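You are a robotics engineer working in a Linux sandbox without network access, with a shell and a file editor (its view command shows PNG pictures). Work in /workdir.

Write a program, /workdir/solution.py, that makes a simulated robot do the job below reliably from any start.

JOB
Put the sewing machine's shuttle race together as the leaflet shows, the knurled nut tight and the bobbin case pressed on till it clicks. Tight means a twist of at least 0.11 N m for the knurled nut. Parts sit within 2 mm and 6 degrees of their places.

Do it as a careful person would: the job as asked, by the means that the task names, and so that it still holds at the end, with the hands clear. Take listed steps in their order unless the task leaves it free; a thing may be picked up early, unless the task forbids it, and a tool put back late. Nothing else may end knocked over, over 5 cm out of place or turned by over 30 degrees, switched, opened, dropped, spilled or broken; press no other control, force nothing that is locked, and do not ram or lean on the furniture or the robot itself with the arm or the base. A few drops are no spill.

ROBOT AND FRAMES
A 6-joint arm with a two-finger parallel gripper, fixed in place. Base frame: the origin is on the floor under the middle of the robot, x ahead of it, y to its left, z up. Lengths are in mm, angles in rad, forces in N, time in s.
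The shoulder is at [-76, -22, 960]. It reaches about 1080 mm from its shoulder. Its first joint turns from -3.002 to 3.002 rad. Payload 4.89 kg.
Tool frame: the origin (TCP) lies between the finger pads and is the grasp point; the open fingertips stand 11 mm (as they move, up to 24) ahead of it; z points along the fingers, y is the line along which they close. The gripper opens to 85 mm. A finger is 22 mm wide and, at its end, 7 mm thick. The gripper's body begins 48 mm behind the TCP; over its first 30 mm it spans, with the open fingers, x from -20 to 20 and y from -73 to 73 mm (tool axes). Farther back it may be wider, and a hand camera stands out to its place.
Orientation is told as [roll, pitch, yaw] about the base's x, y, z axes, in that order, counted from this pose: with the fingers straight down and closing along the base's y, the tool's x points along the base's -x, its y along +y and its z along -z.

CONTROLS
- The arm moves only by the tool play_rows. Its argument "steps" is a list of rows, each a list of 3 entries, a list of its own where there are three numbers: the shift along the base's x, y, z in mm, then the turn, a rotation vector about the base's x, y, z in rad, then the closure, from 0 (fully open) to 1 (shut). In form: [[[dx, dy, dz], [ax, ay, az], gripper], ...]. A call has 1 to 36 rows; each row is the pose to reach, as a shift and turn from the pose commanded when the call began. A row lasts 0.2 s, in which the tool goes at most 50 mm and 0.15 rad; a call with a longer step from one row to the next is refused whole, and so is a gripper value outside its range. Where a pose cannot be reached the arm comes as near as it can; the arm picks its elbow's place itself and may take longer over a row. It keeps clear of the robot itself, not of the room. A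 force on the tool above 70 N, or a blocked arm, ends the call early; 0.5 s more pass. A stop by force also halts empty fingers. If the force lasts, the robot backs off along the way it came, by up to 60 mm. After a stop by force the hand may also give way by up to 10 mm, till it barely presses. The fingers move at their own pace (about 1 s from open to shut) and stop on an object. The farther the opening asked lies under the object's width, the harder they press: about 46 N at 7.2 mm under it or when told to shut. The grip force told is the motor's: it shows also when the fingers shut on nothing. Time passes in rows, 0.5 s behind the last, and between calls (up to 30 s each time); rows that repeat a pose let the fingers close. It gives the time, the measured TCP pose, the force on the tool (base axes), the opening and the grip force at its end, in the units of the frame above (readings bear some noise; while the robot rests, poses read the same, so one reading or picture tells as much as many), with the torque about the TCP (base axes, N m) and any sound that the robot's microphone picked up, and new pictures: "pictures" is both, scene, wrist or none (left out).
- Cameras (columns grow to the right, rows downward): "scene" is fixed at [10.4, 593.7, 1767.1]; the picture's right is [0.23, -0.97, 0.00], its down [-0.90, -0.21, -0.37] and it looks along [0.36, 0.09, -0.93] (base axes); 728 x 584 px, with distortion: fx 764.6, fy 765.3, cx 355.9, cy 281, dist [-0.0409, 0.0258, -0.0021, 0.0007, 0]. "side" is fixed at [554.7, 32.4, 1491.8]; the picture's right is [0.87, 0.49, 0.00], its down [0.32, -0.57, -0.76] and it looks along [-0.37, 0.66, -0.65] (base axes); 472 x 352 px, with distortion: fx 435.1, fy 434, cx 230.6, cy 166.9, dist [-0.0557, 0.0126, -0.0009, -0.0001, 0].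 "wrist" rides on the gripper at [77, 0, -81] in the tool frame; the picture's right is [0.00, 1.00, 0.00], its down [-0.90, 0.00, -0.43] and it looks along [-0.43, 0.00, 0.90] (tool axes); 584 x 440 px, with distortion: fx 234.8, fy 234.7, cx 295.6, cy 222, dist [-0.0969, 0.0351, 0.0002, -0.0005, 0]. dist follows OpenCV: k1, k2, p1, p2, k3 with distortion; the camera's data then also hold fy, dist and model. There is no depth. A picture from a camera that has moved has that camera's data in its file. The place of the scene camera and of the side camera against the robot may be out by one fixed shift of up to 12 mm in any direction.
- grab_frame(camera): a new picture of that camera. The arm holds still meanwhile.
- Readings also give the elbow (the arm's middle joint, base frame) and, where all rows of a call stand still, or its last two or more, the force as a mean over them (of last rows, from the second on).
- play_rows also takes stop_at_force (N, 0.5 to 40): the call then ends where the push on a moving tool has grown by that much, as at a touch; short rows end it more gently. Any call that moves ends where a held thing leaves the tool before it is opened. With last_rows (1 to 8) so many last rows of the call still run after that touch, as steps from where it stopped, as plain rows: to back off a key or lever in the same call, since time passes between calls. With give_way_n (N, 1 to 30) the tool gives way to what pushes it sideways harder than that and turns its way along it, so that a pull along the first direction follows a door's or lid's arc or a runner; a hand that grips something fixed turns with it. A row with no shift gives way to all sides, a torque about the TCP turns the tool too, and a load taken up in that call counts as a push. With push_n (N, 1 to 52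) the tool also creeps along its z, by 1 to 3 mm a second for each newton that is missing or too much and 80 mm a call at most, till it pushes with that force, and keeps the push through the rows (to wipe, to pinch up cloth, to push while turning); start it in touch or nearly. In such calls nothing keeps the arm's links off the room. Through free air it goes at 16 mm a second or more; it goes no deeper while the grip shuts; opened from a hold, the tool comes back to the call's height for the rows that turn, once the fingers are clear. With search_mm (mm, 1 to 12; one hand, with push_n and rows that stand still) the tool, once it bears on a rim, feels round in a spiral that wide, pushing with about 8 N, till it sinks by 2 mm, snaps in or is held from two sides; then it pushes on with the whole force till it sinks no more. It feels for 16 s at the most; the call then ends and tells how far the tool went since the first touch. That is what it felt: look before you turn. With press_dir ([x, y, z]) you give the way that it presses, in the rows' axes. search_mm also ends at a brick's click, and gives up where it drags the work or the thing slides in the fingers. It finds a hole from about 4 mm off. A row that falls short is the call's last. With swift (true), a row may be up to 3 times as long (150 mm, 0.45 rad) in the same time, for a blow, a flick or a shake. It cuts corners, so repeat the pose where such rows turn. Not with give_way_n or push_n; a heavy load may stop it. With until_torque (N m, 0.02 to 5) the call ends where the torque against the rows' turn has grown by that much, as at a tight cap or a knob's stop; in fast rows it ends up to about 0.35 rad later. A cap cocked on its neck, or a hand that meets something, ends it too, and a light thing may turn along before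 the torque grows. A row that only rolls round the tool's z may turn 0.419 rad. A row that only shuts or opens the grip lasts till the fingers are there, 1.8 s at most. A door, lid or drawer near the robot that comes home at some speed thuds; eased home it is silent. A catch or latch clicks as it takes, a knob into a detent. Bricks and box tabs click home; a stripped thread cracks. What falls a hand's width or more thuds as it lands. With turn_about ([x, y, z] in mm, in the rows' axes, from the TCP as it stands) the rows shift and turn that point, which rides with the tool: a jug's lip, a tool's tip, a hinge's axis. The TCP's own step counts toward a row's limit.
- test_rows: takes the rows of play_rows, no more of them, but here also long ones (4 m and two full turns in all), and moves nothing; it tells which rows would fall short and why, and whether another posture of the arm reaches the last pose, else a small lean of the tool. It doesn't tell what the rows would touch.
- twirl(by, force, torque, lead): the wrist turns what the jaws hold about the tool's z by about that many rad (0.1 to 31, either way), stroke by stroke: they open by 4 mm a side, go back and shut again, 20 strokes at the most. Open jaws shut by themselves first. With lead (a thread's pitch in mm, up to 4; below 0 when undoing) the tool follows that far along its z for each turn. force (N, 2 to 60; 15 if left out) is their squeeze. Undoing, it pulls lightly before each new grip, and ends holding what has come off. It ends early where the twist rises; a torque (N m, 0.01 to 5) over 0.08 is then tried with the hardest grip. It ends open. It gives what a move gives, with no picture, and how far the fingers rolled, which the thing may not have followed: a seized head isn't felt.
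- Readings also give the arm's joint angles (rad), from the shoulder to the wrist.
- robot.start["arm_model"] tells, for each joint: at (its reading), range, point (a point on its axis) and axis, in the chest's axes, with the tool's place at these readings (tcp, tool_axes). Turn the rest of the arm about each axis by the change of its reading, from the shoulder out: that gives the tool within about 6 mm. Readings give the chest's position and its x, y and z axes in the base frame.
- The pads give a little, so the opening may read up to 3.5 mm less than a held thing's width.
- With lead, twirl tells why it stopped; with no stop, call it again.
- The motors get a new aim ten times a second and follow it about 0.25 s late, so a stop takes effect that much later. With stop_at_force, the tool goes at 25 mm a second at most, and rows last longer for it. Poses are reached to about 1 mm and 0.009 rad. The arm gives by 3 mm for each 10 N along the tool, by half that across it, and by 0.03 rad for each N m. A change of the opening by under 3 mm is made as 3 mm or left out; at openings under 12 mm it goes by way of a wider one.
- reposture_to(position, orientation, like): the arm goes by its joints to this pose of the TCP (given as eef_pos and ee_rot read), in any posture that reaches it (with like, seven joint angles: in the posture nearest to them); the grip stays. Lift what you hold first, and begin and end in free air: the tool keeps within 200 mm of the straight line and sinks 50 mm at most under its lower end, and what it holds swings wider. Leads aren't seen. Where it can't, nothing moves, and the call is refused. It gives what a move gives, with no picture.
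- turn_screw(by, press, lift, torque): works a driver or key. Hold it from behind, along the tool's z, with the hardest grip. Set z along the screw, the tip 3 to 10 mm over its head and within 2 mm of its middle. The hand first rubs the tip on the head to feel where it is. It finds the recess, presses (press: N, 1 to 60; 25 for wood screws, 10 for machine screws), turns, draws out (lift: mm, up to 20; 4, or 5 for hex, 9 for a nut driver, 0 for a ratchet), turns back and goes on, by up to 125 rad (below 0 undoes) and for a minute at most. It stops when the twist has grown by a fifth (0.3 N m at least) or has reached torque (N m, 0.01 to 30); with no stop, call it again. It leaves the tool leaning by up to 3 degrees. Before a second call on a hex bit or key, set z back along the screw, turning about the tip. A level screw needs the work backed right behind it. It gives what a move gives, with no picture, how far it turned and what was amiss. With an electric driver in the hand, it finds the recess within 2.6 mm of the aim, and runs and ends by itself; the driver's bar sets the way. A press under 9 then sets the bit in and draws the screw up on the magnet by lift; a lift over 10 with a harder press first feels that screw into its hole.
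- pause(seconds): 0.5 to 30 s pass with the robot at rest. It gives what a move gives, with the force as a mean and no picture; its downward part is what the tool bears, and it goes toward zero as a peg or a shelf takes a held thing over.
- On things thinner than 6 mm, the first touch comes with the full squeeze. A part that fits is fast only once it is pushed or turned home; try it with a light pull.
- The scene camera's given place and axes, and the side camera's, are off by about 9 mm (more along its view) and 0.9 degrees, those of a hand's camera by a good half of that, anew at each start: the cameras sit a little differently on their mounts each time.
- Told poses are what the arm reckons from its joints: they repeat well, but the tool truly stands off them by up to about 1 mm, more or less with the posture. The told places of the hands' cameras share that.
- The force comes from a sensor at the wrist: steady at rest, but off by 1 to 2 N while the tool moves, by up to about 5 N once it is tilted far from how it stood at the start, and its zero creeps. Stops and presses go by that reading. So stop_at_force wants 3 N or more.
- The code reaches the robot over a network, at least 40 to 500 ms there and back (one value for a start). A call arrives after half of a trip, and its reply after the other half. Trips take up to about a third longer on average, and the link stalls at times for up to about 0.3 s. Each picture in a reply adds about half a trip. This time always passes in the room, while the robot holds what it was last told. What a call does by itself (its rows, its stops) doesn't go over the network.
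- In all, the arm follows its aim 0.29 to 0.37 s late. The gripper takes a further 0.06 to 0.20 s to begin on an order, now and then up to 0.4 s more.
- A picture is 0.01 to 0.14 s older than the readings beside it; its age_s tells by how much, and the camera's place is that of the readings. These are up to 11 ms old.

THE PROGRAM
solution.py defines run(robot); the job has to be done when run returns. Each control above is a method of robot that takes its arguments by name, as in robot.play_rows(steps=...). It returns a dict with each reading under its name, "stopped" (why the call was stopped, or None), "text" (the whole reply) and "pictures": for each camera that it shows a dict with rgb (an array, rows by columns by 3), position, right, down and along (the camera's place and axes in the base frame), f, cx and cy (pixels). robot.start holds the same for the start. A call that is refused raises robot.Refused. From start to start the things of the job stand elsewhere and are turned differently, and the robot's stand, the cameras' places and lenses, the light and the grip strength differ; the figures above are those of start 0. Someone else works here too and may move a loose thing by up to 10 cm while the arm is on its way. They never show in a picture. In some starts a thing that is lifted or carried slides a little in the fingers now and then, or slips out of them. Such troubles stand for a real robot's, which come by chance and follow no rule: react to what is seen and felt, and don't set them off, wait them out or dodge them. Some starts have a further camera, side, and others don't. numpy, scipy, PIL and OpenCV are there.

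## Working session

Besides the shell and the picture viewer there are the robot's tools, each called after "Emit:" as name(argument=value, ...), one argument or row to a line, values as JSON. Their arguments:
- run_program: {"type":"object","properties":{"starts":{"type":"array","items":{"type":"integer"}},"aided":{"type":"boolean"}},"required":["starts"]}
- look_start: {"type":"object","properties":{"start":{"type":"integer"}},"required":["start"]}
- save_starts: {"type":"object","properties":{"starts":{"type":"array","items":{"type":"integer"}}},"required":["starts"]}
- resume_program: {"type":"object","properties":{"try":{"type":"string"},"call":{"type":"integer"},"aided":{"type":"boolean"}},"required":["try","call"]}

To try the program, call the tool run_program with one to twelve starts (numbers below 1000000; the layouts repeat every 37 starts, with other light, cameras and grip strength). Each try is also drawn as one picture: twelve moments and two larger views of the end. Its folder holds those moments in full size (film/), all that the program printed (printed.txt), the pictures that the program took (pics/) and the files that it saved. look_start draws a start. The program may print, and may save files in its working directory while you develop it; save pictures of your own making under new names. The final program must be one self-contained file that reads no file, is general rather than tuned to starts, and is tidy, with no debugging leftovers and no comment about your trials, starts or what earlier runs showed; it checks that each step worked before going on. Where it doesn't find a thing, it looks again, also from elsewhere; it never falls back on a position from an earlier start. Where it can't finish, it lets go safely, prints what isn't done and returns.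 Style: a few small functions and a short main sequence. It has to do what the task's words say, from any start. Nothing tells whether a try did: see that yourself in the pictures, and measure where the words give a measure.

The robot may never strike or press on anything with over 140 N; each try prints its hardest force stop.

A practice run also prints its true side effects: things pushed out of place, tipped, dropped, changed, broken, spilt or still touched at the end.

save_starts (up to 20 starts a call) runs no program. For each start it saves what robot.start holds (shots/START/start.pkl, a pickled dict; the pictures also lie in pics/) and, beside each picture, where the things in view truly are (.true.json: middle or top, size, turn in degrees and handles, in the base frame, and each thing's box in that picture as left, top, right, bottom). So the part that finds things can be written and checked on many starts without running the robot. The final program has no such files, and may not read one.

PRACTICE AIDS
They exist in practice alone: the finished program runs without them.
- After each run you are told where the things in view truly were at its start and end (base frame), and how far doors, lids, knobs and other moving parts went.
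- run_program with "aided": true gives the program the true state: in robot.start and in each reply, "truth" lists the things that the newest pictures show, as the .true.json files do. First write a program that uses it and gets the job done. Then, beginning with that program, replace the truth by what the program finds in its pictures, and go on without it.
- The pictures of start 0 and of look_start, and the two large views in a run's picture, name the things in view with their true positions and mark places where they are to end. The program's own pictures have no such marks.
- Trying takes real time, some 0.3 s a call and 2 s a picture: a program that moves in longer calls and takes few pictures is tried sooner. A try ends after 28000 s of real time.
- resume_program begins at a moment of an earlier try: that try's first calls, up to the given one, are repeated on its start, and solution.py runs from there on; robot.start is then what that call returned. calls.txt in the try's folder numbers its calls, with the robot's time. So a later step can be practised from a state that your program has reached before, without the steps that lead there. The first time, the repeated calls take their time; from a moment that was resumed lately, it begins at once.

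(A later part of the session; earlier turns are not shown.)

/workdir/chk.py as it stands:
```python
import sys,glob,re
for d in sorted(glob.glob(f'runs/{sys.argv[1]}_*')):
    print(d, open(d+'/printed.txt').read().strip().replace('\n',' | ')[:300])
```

View /workdir/v/all_1033.png

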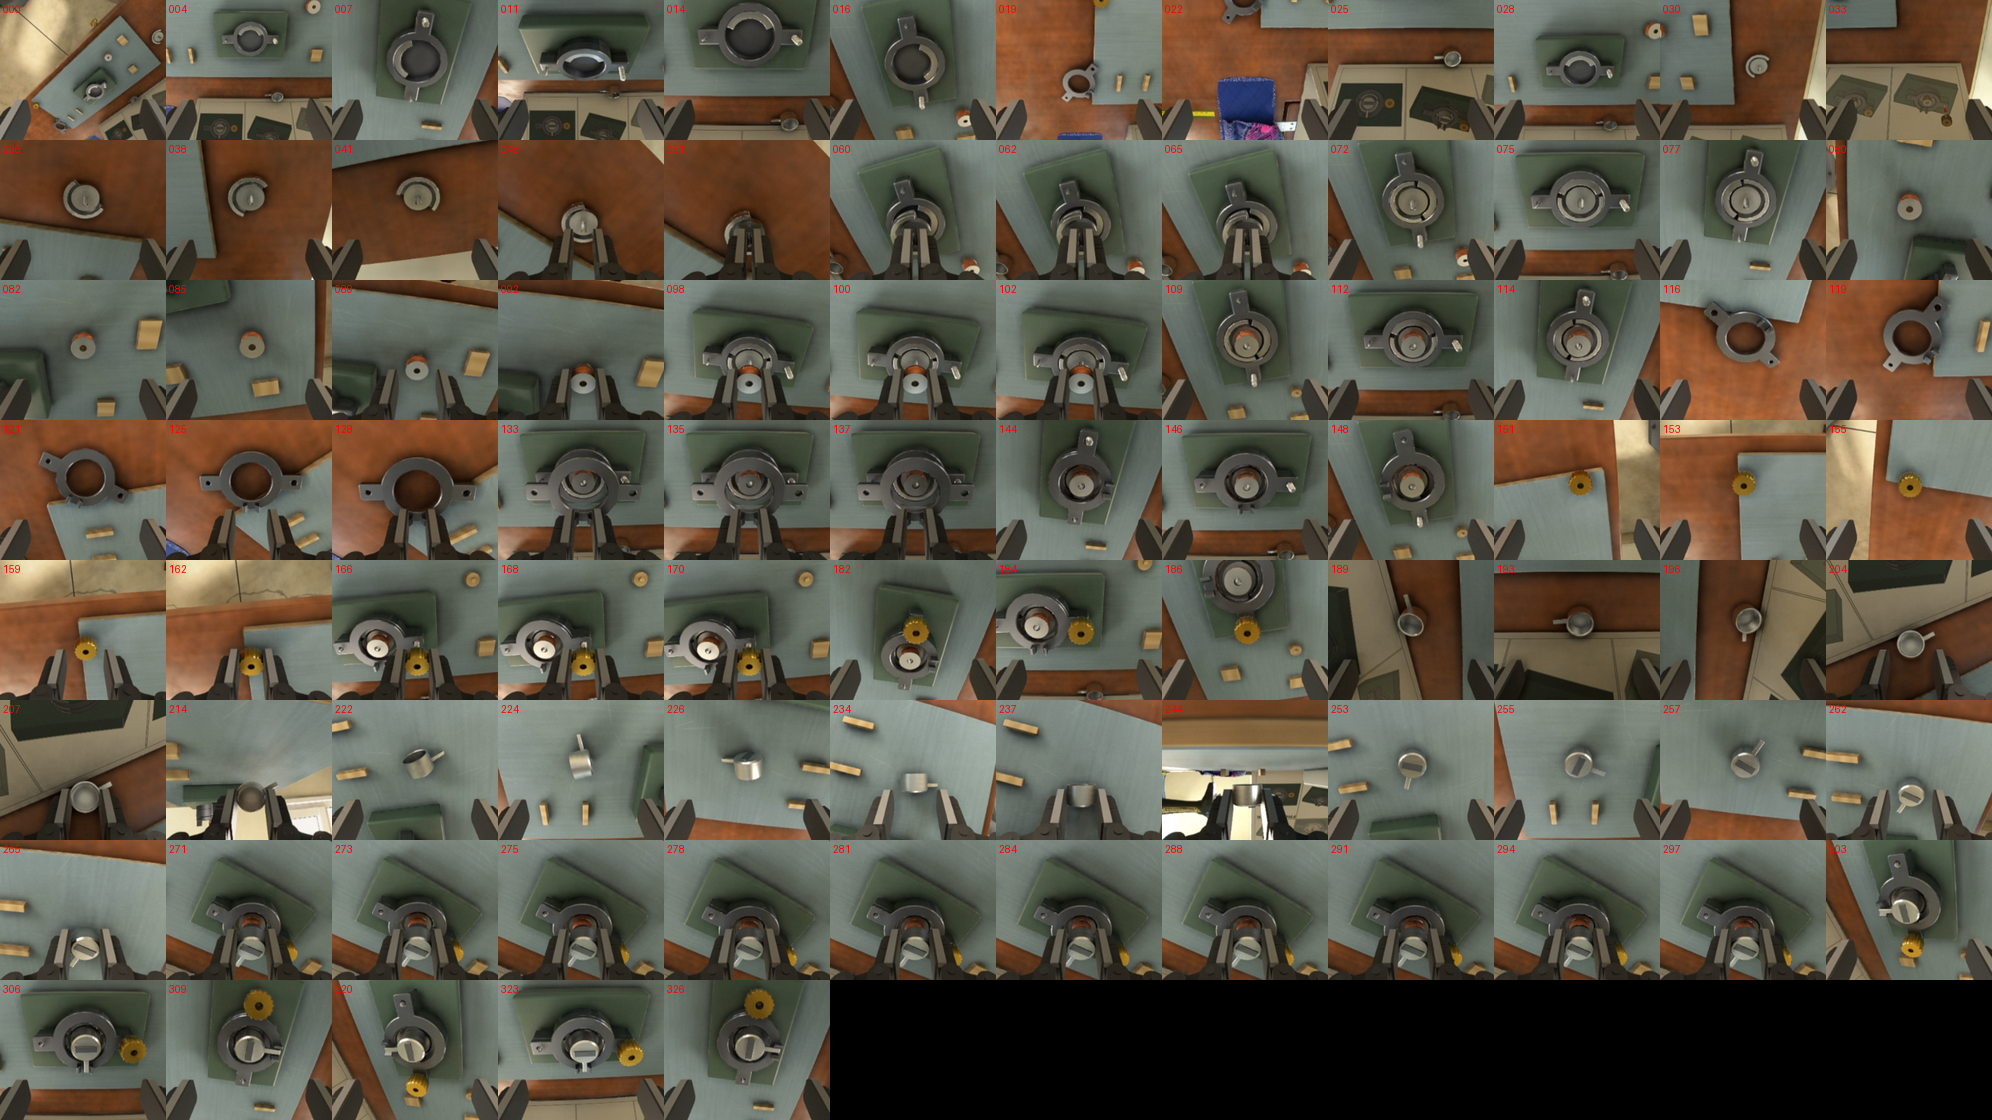

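View /workdir/v/all_1035.png

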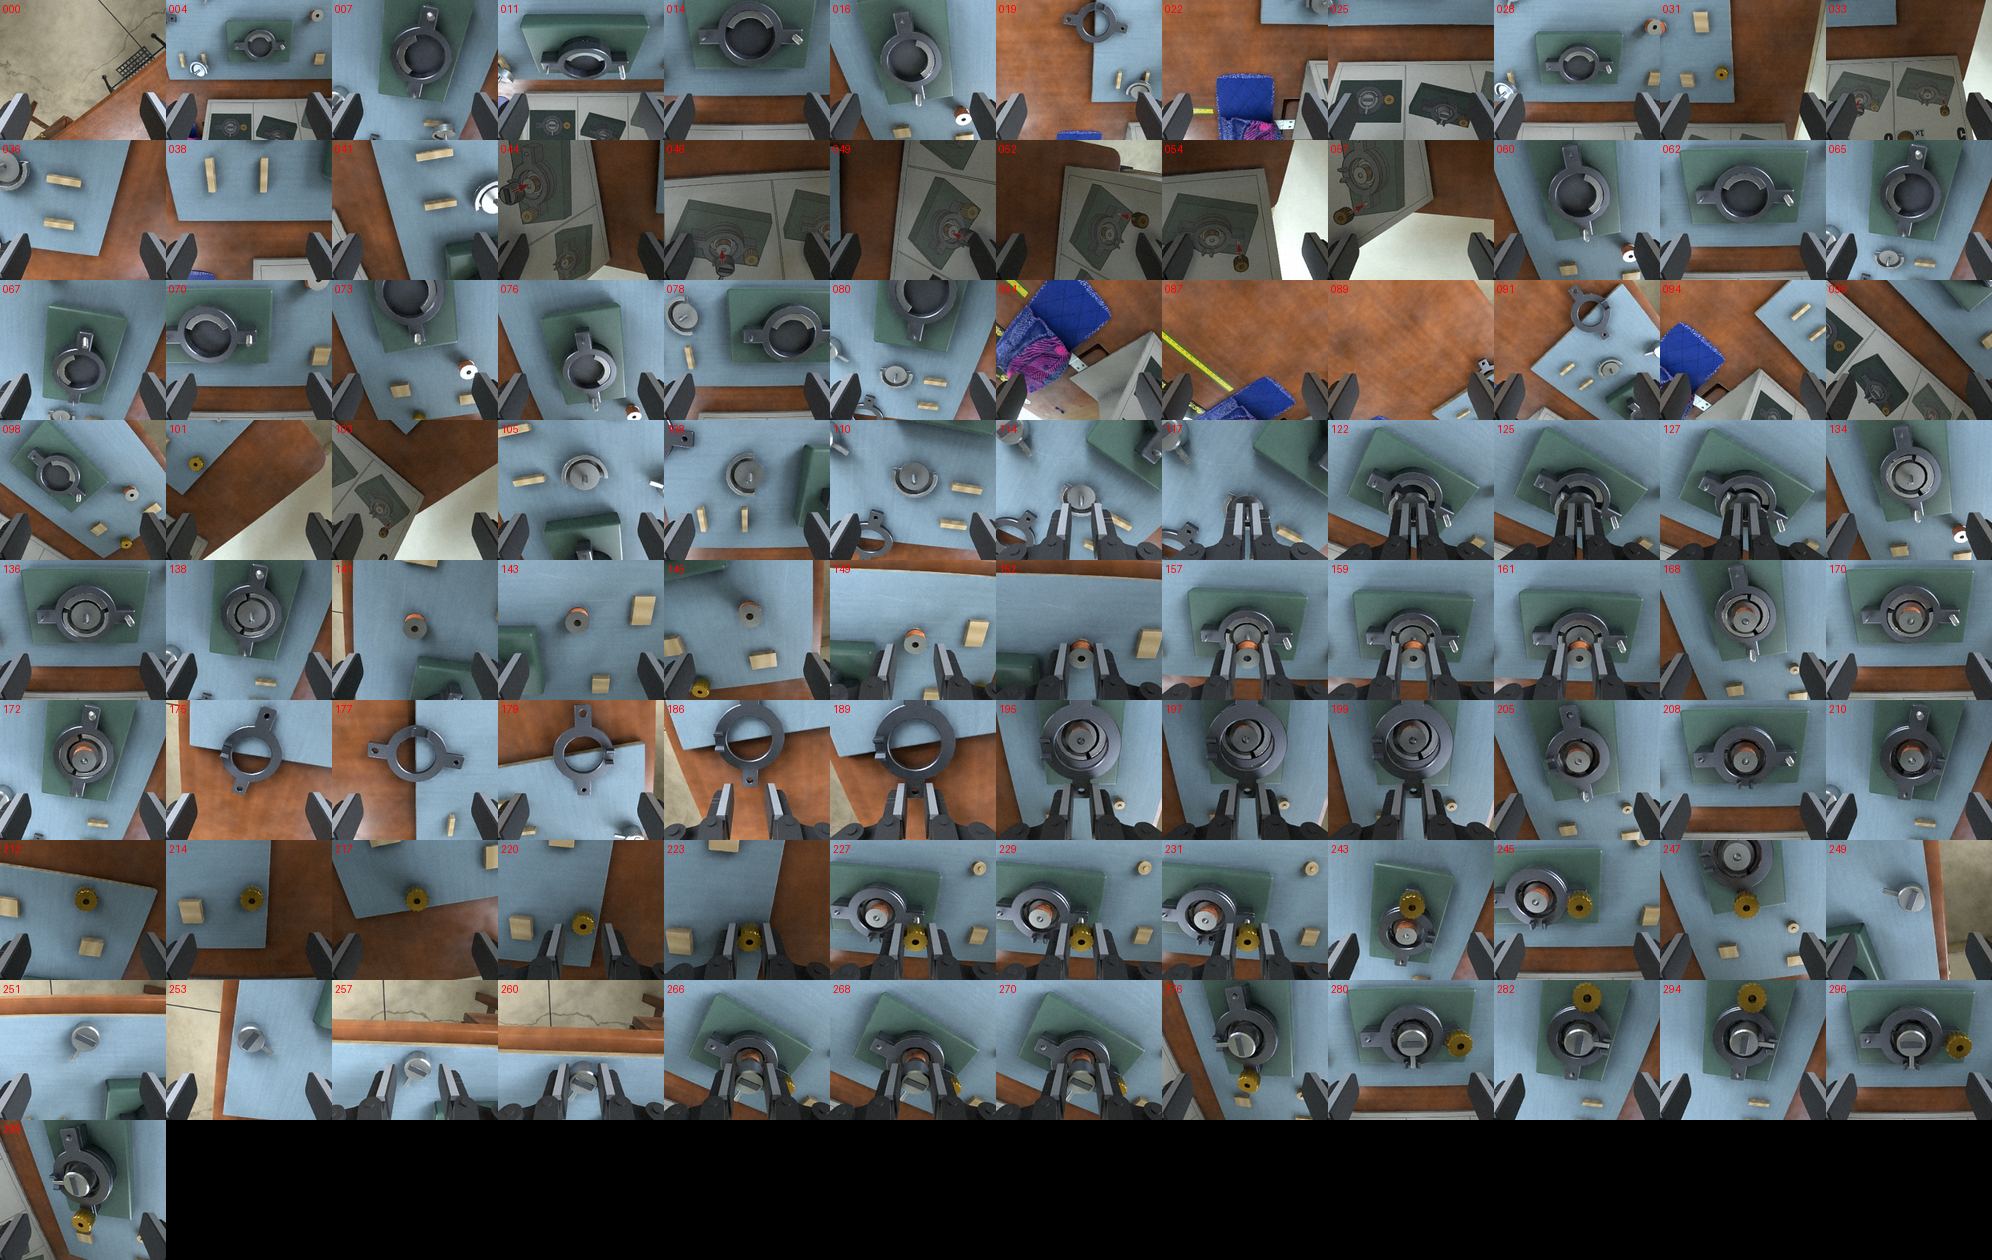

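```bash
cd /workdir && python3 - <<'E'
import glob
from PIL import Image, ImageDraw
s=1030
fs=sorted(glob.glob(f'runs/024_start{s}/pics/*_wrist.png'))[30:54]
cols=6; rows=(len(fs)+cols-1)//cols
S=Image.new('RGB',(292*cols,220*rows))
for i,f in enumerate(fs):
    c=Image.open(f).convert('RGB').resize((292,220),Image.LANCZOS)
    ImageDraw.Draw(c).text((3,3),f.split('/')[-1][:3],fill=(255,0,0))
    S.paste(c,(292*(i%cols),220*(i//cols)))
S.save('v/ring_1030.png')
E
md5sum solution.py runs/024_start1030/solution.py; python3 chk.py 023; python3 chk.py 024
```

```text
c05362b092b59900643b55708aa96d12  solution.py
c05362b092b59900643b55708aa96d12  runs/024_start1030/solution.py
runs/023_start1012 The shuttle race is together.
runs/023_start1013 The shuttle race is together.
runs/023_start1014 The shuttle race is together.
runs/023_start1015 The shuttle race is together.
runs/023_start1016 Trying again: the race ring slipped out. | The shuttle race is together.
runs/023_start1017 The shuttle race is together.
runs/023_start1018 The shuttle race is together.
runs/023_start1019 The shuttle race is together.
runs/023_start1020 The shuttle race is together.
runs/023_start1021 The shuttle race is together.
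runs/023_start1022 The shuttle race is together.
runs/023_start1023 Trying again: the knurled nut has slid in the fingers. | The shuttle race is together.
runs/024_start1024 The shuttle race is together.
runs/024_start1025 Trying again: the knurled nut slipped out. | The shuttle race is together.
runs/024_start1026 Trying again: a move was stopped. | The shuttle race is together.
runs/024_start1027 The shuttle race is together.
runs/024_start1028 The shuttle race is together.
runs/024_start1029 Trying again: the bobbin case slipped out. | The shuttle race is together.
runs/024_start1030 Trying again: the race ring is no longer where it was. | The shuttle race is together.
runs/024_start1031 The shuttle race is together.
runs/024_start1032 The shuttle race is together.
runs/024_start1033 The shuttle race is together.
runs/024_start1034 The shuttle race is together.
runs/024_start1035 The shuttle race is together.
```

View /workdir/v/ring_1030.png

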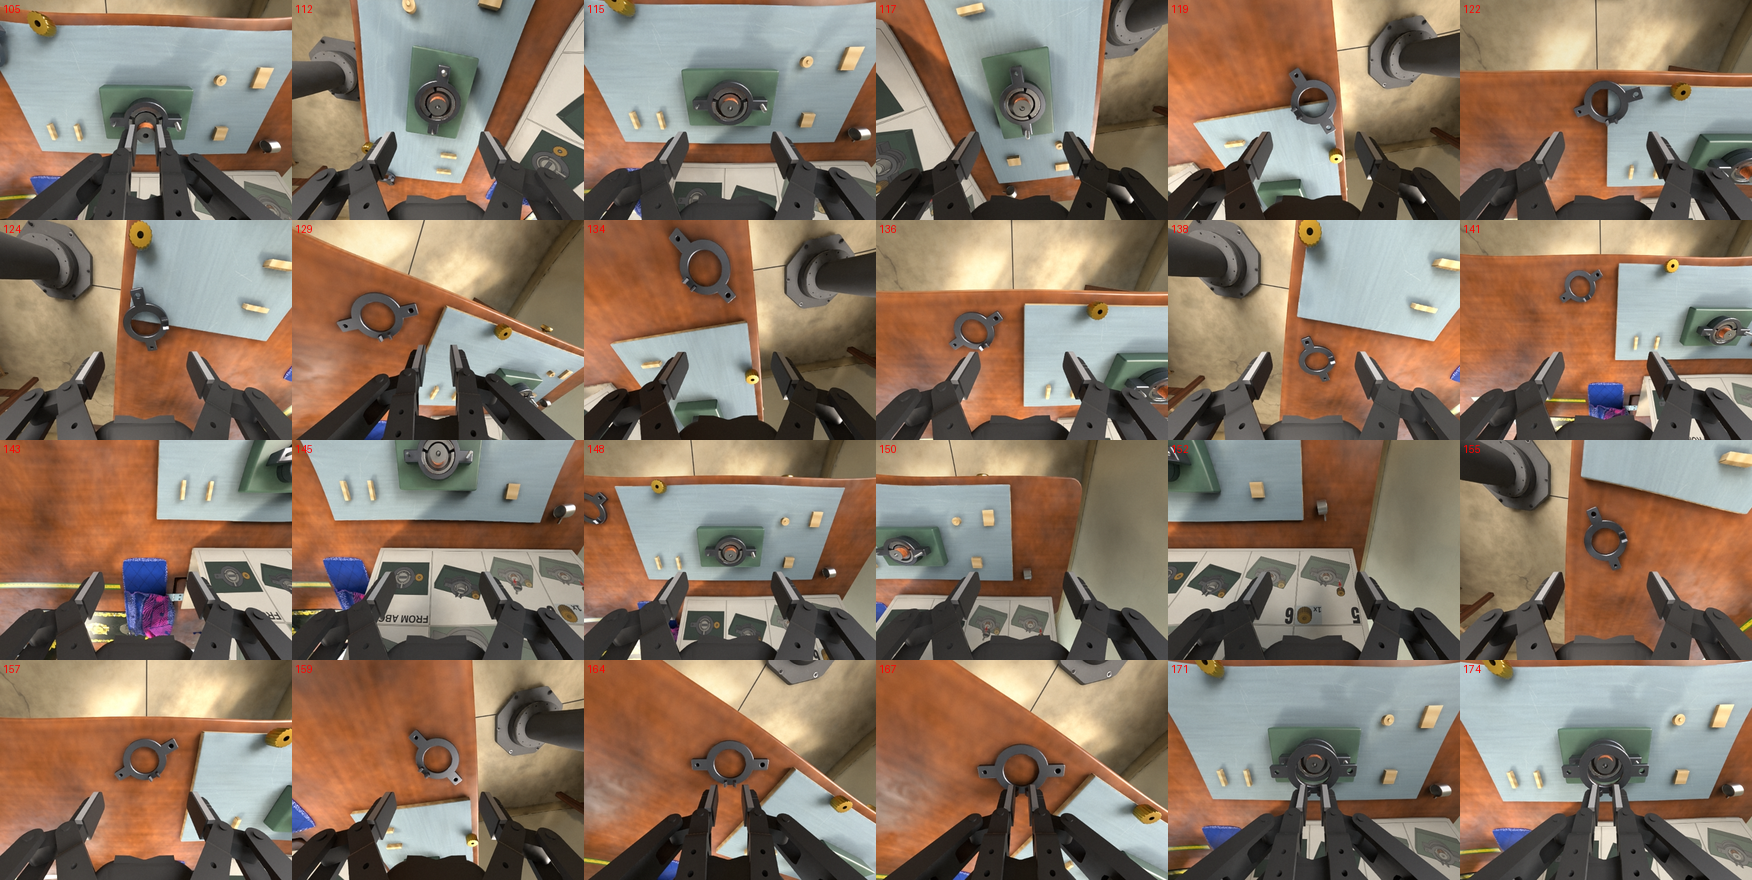

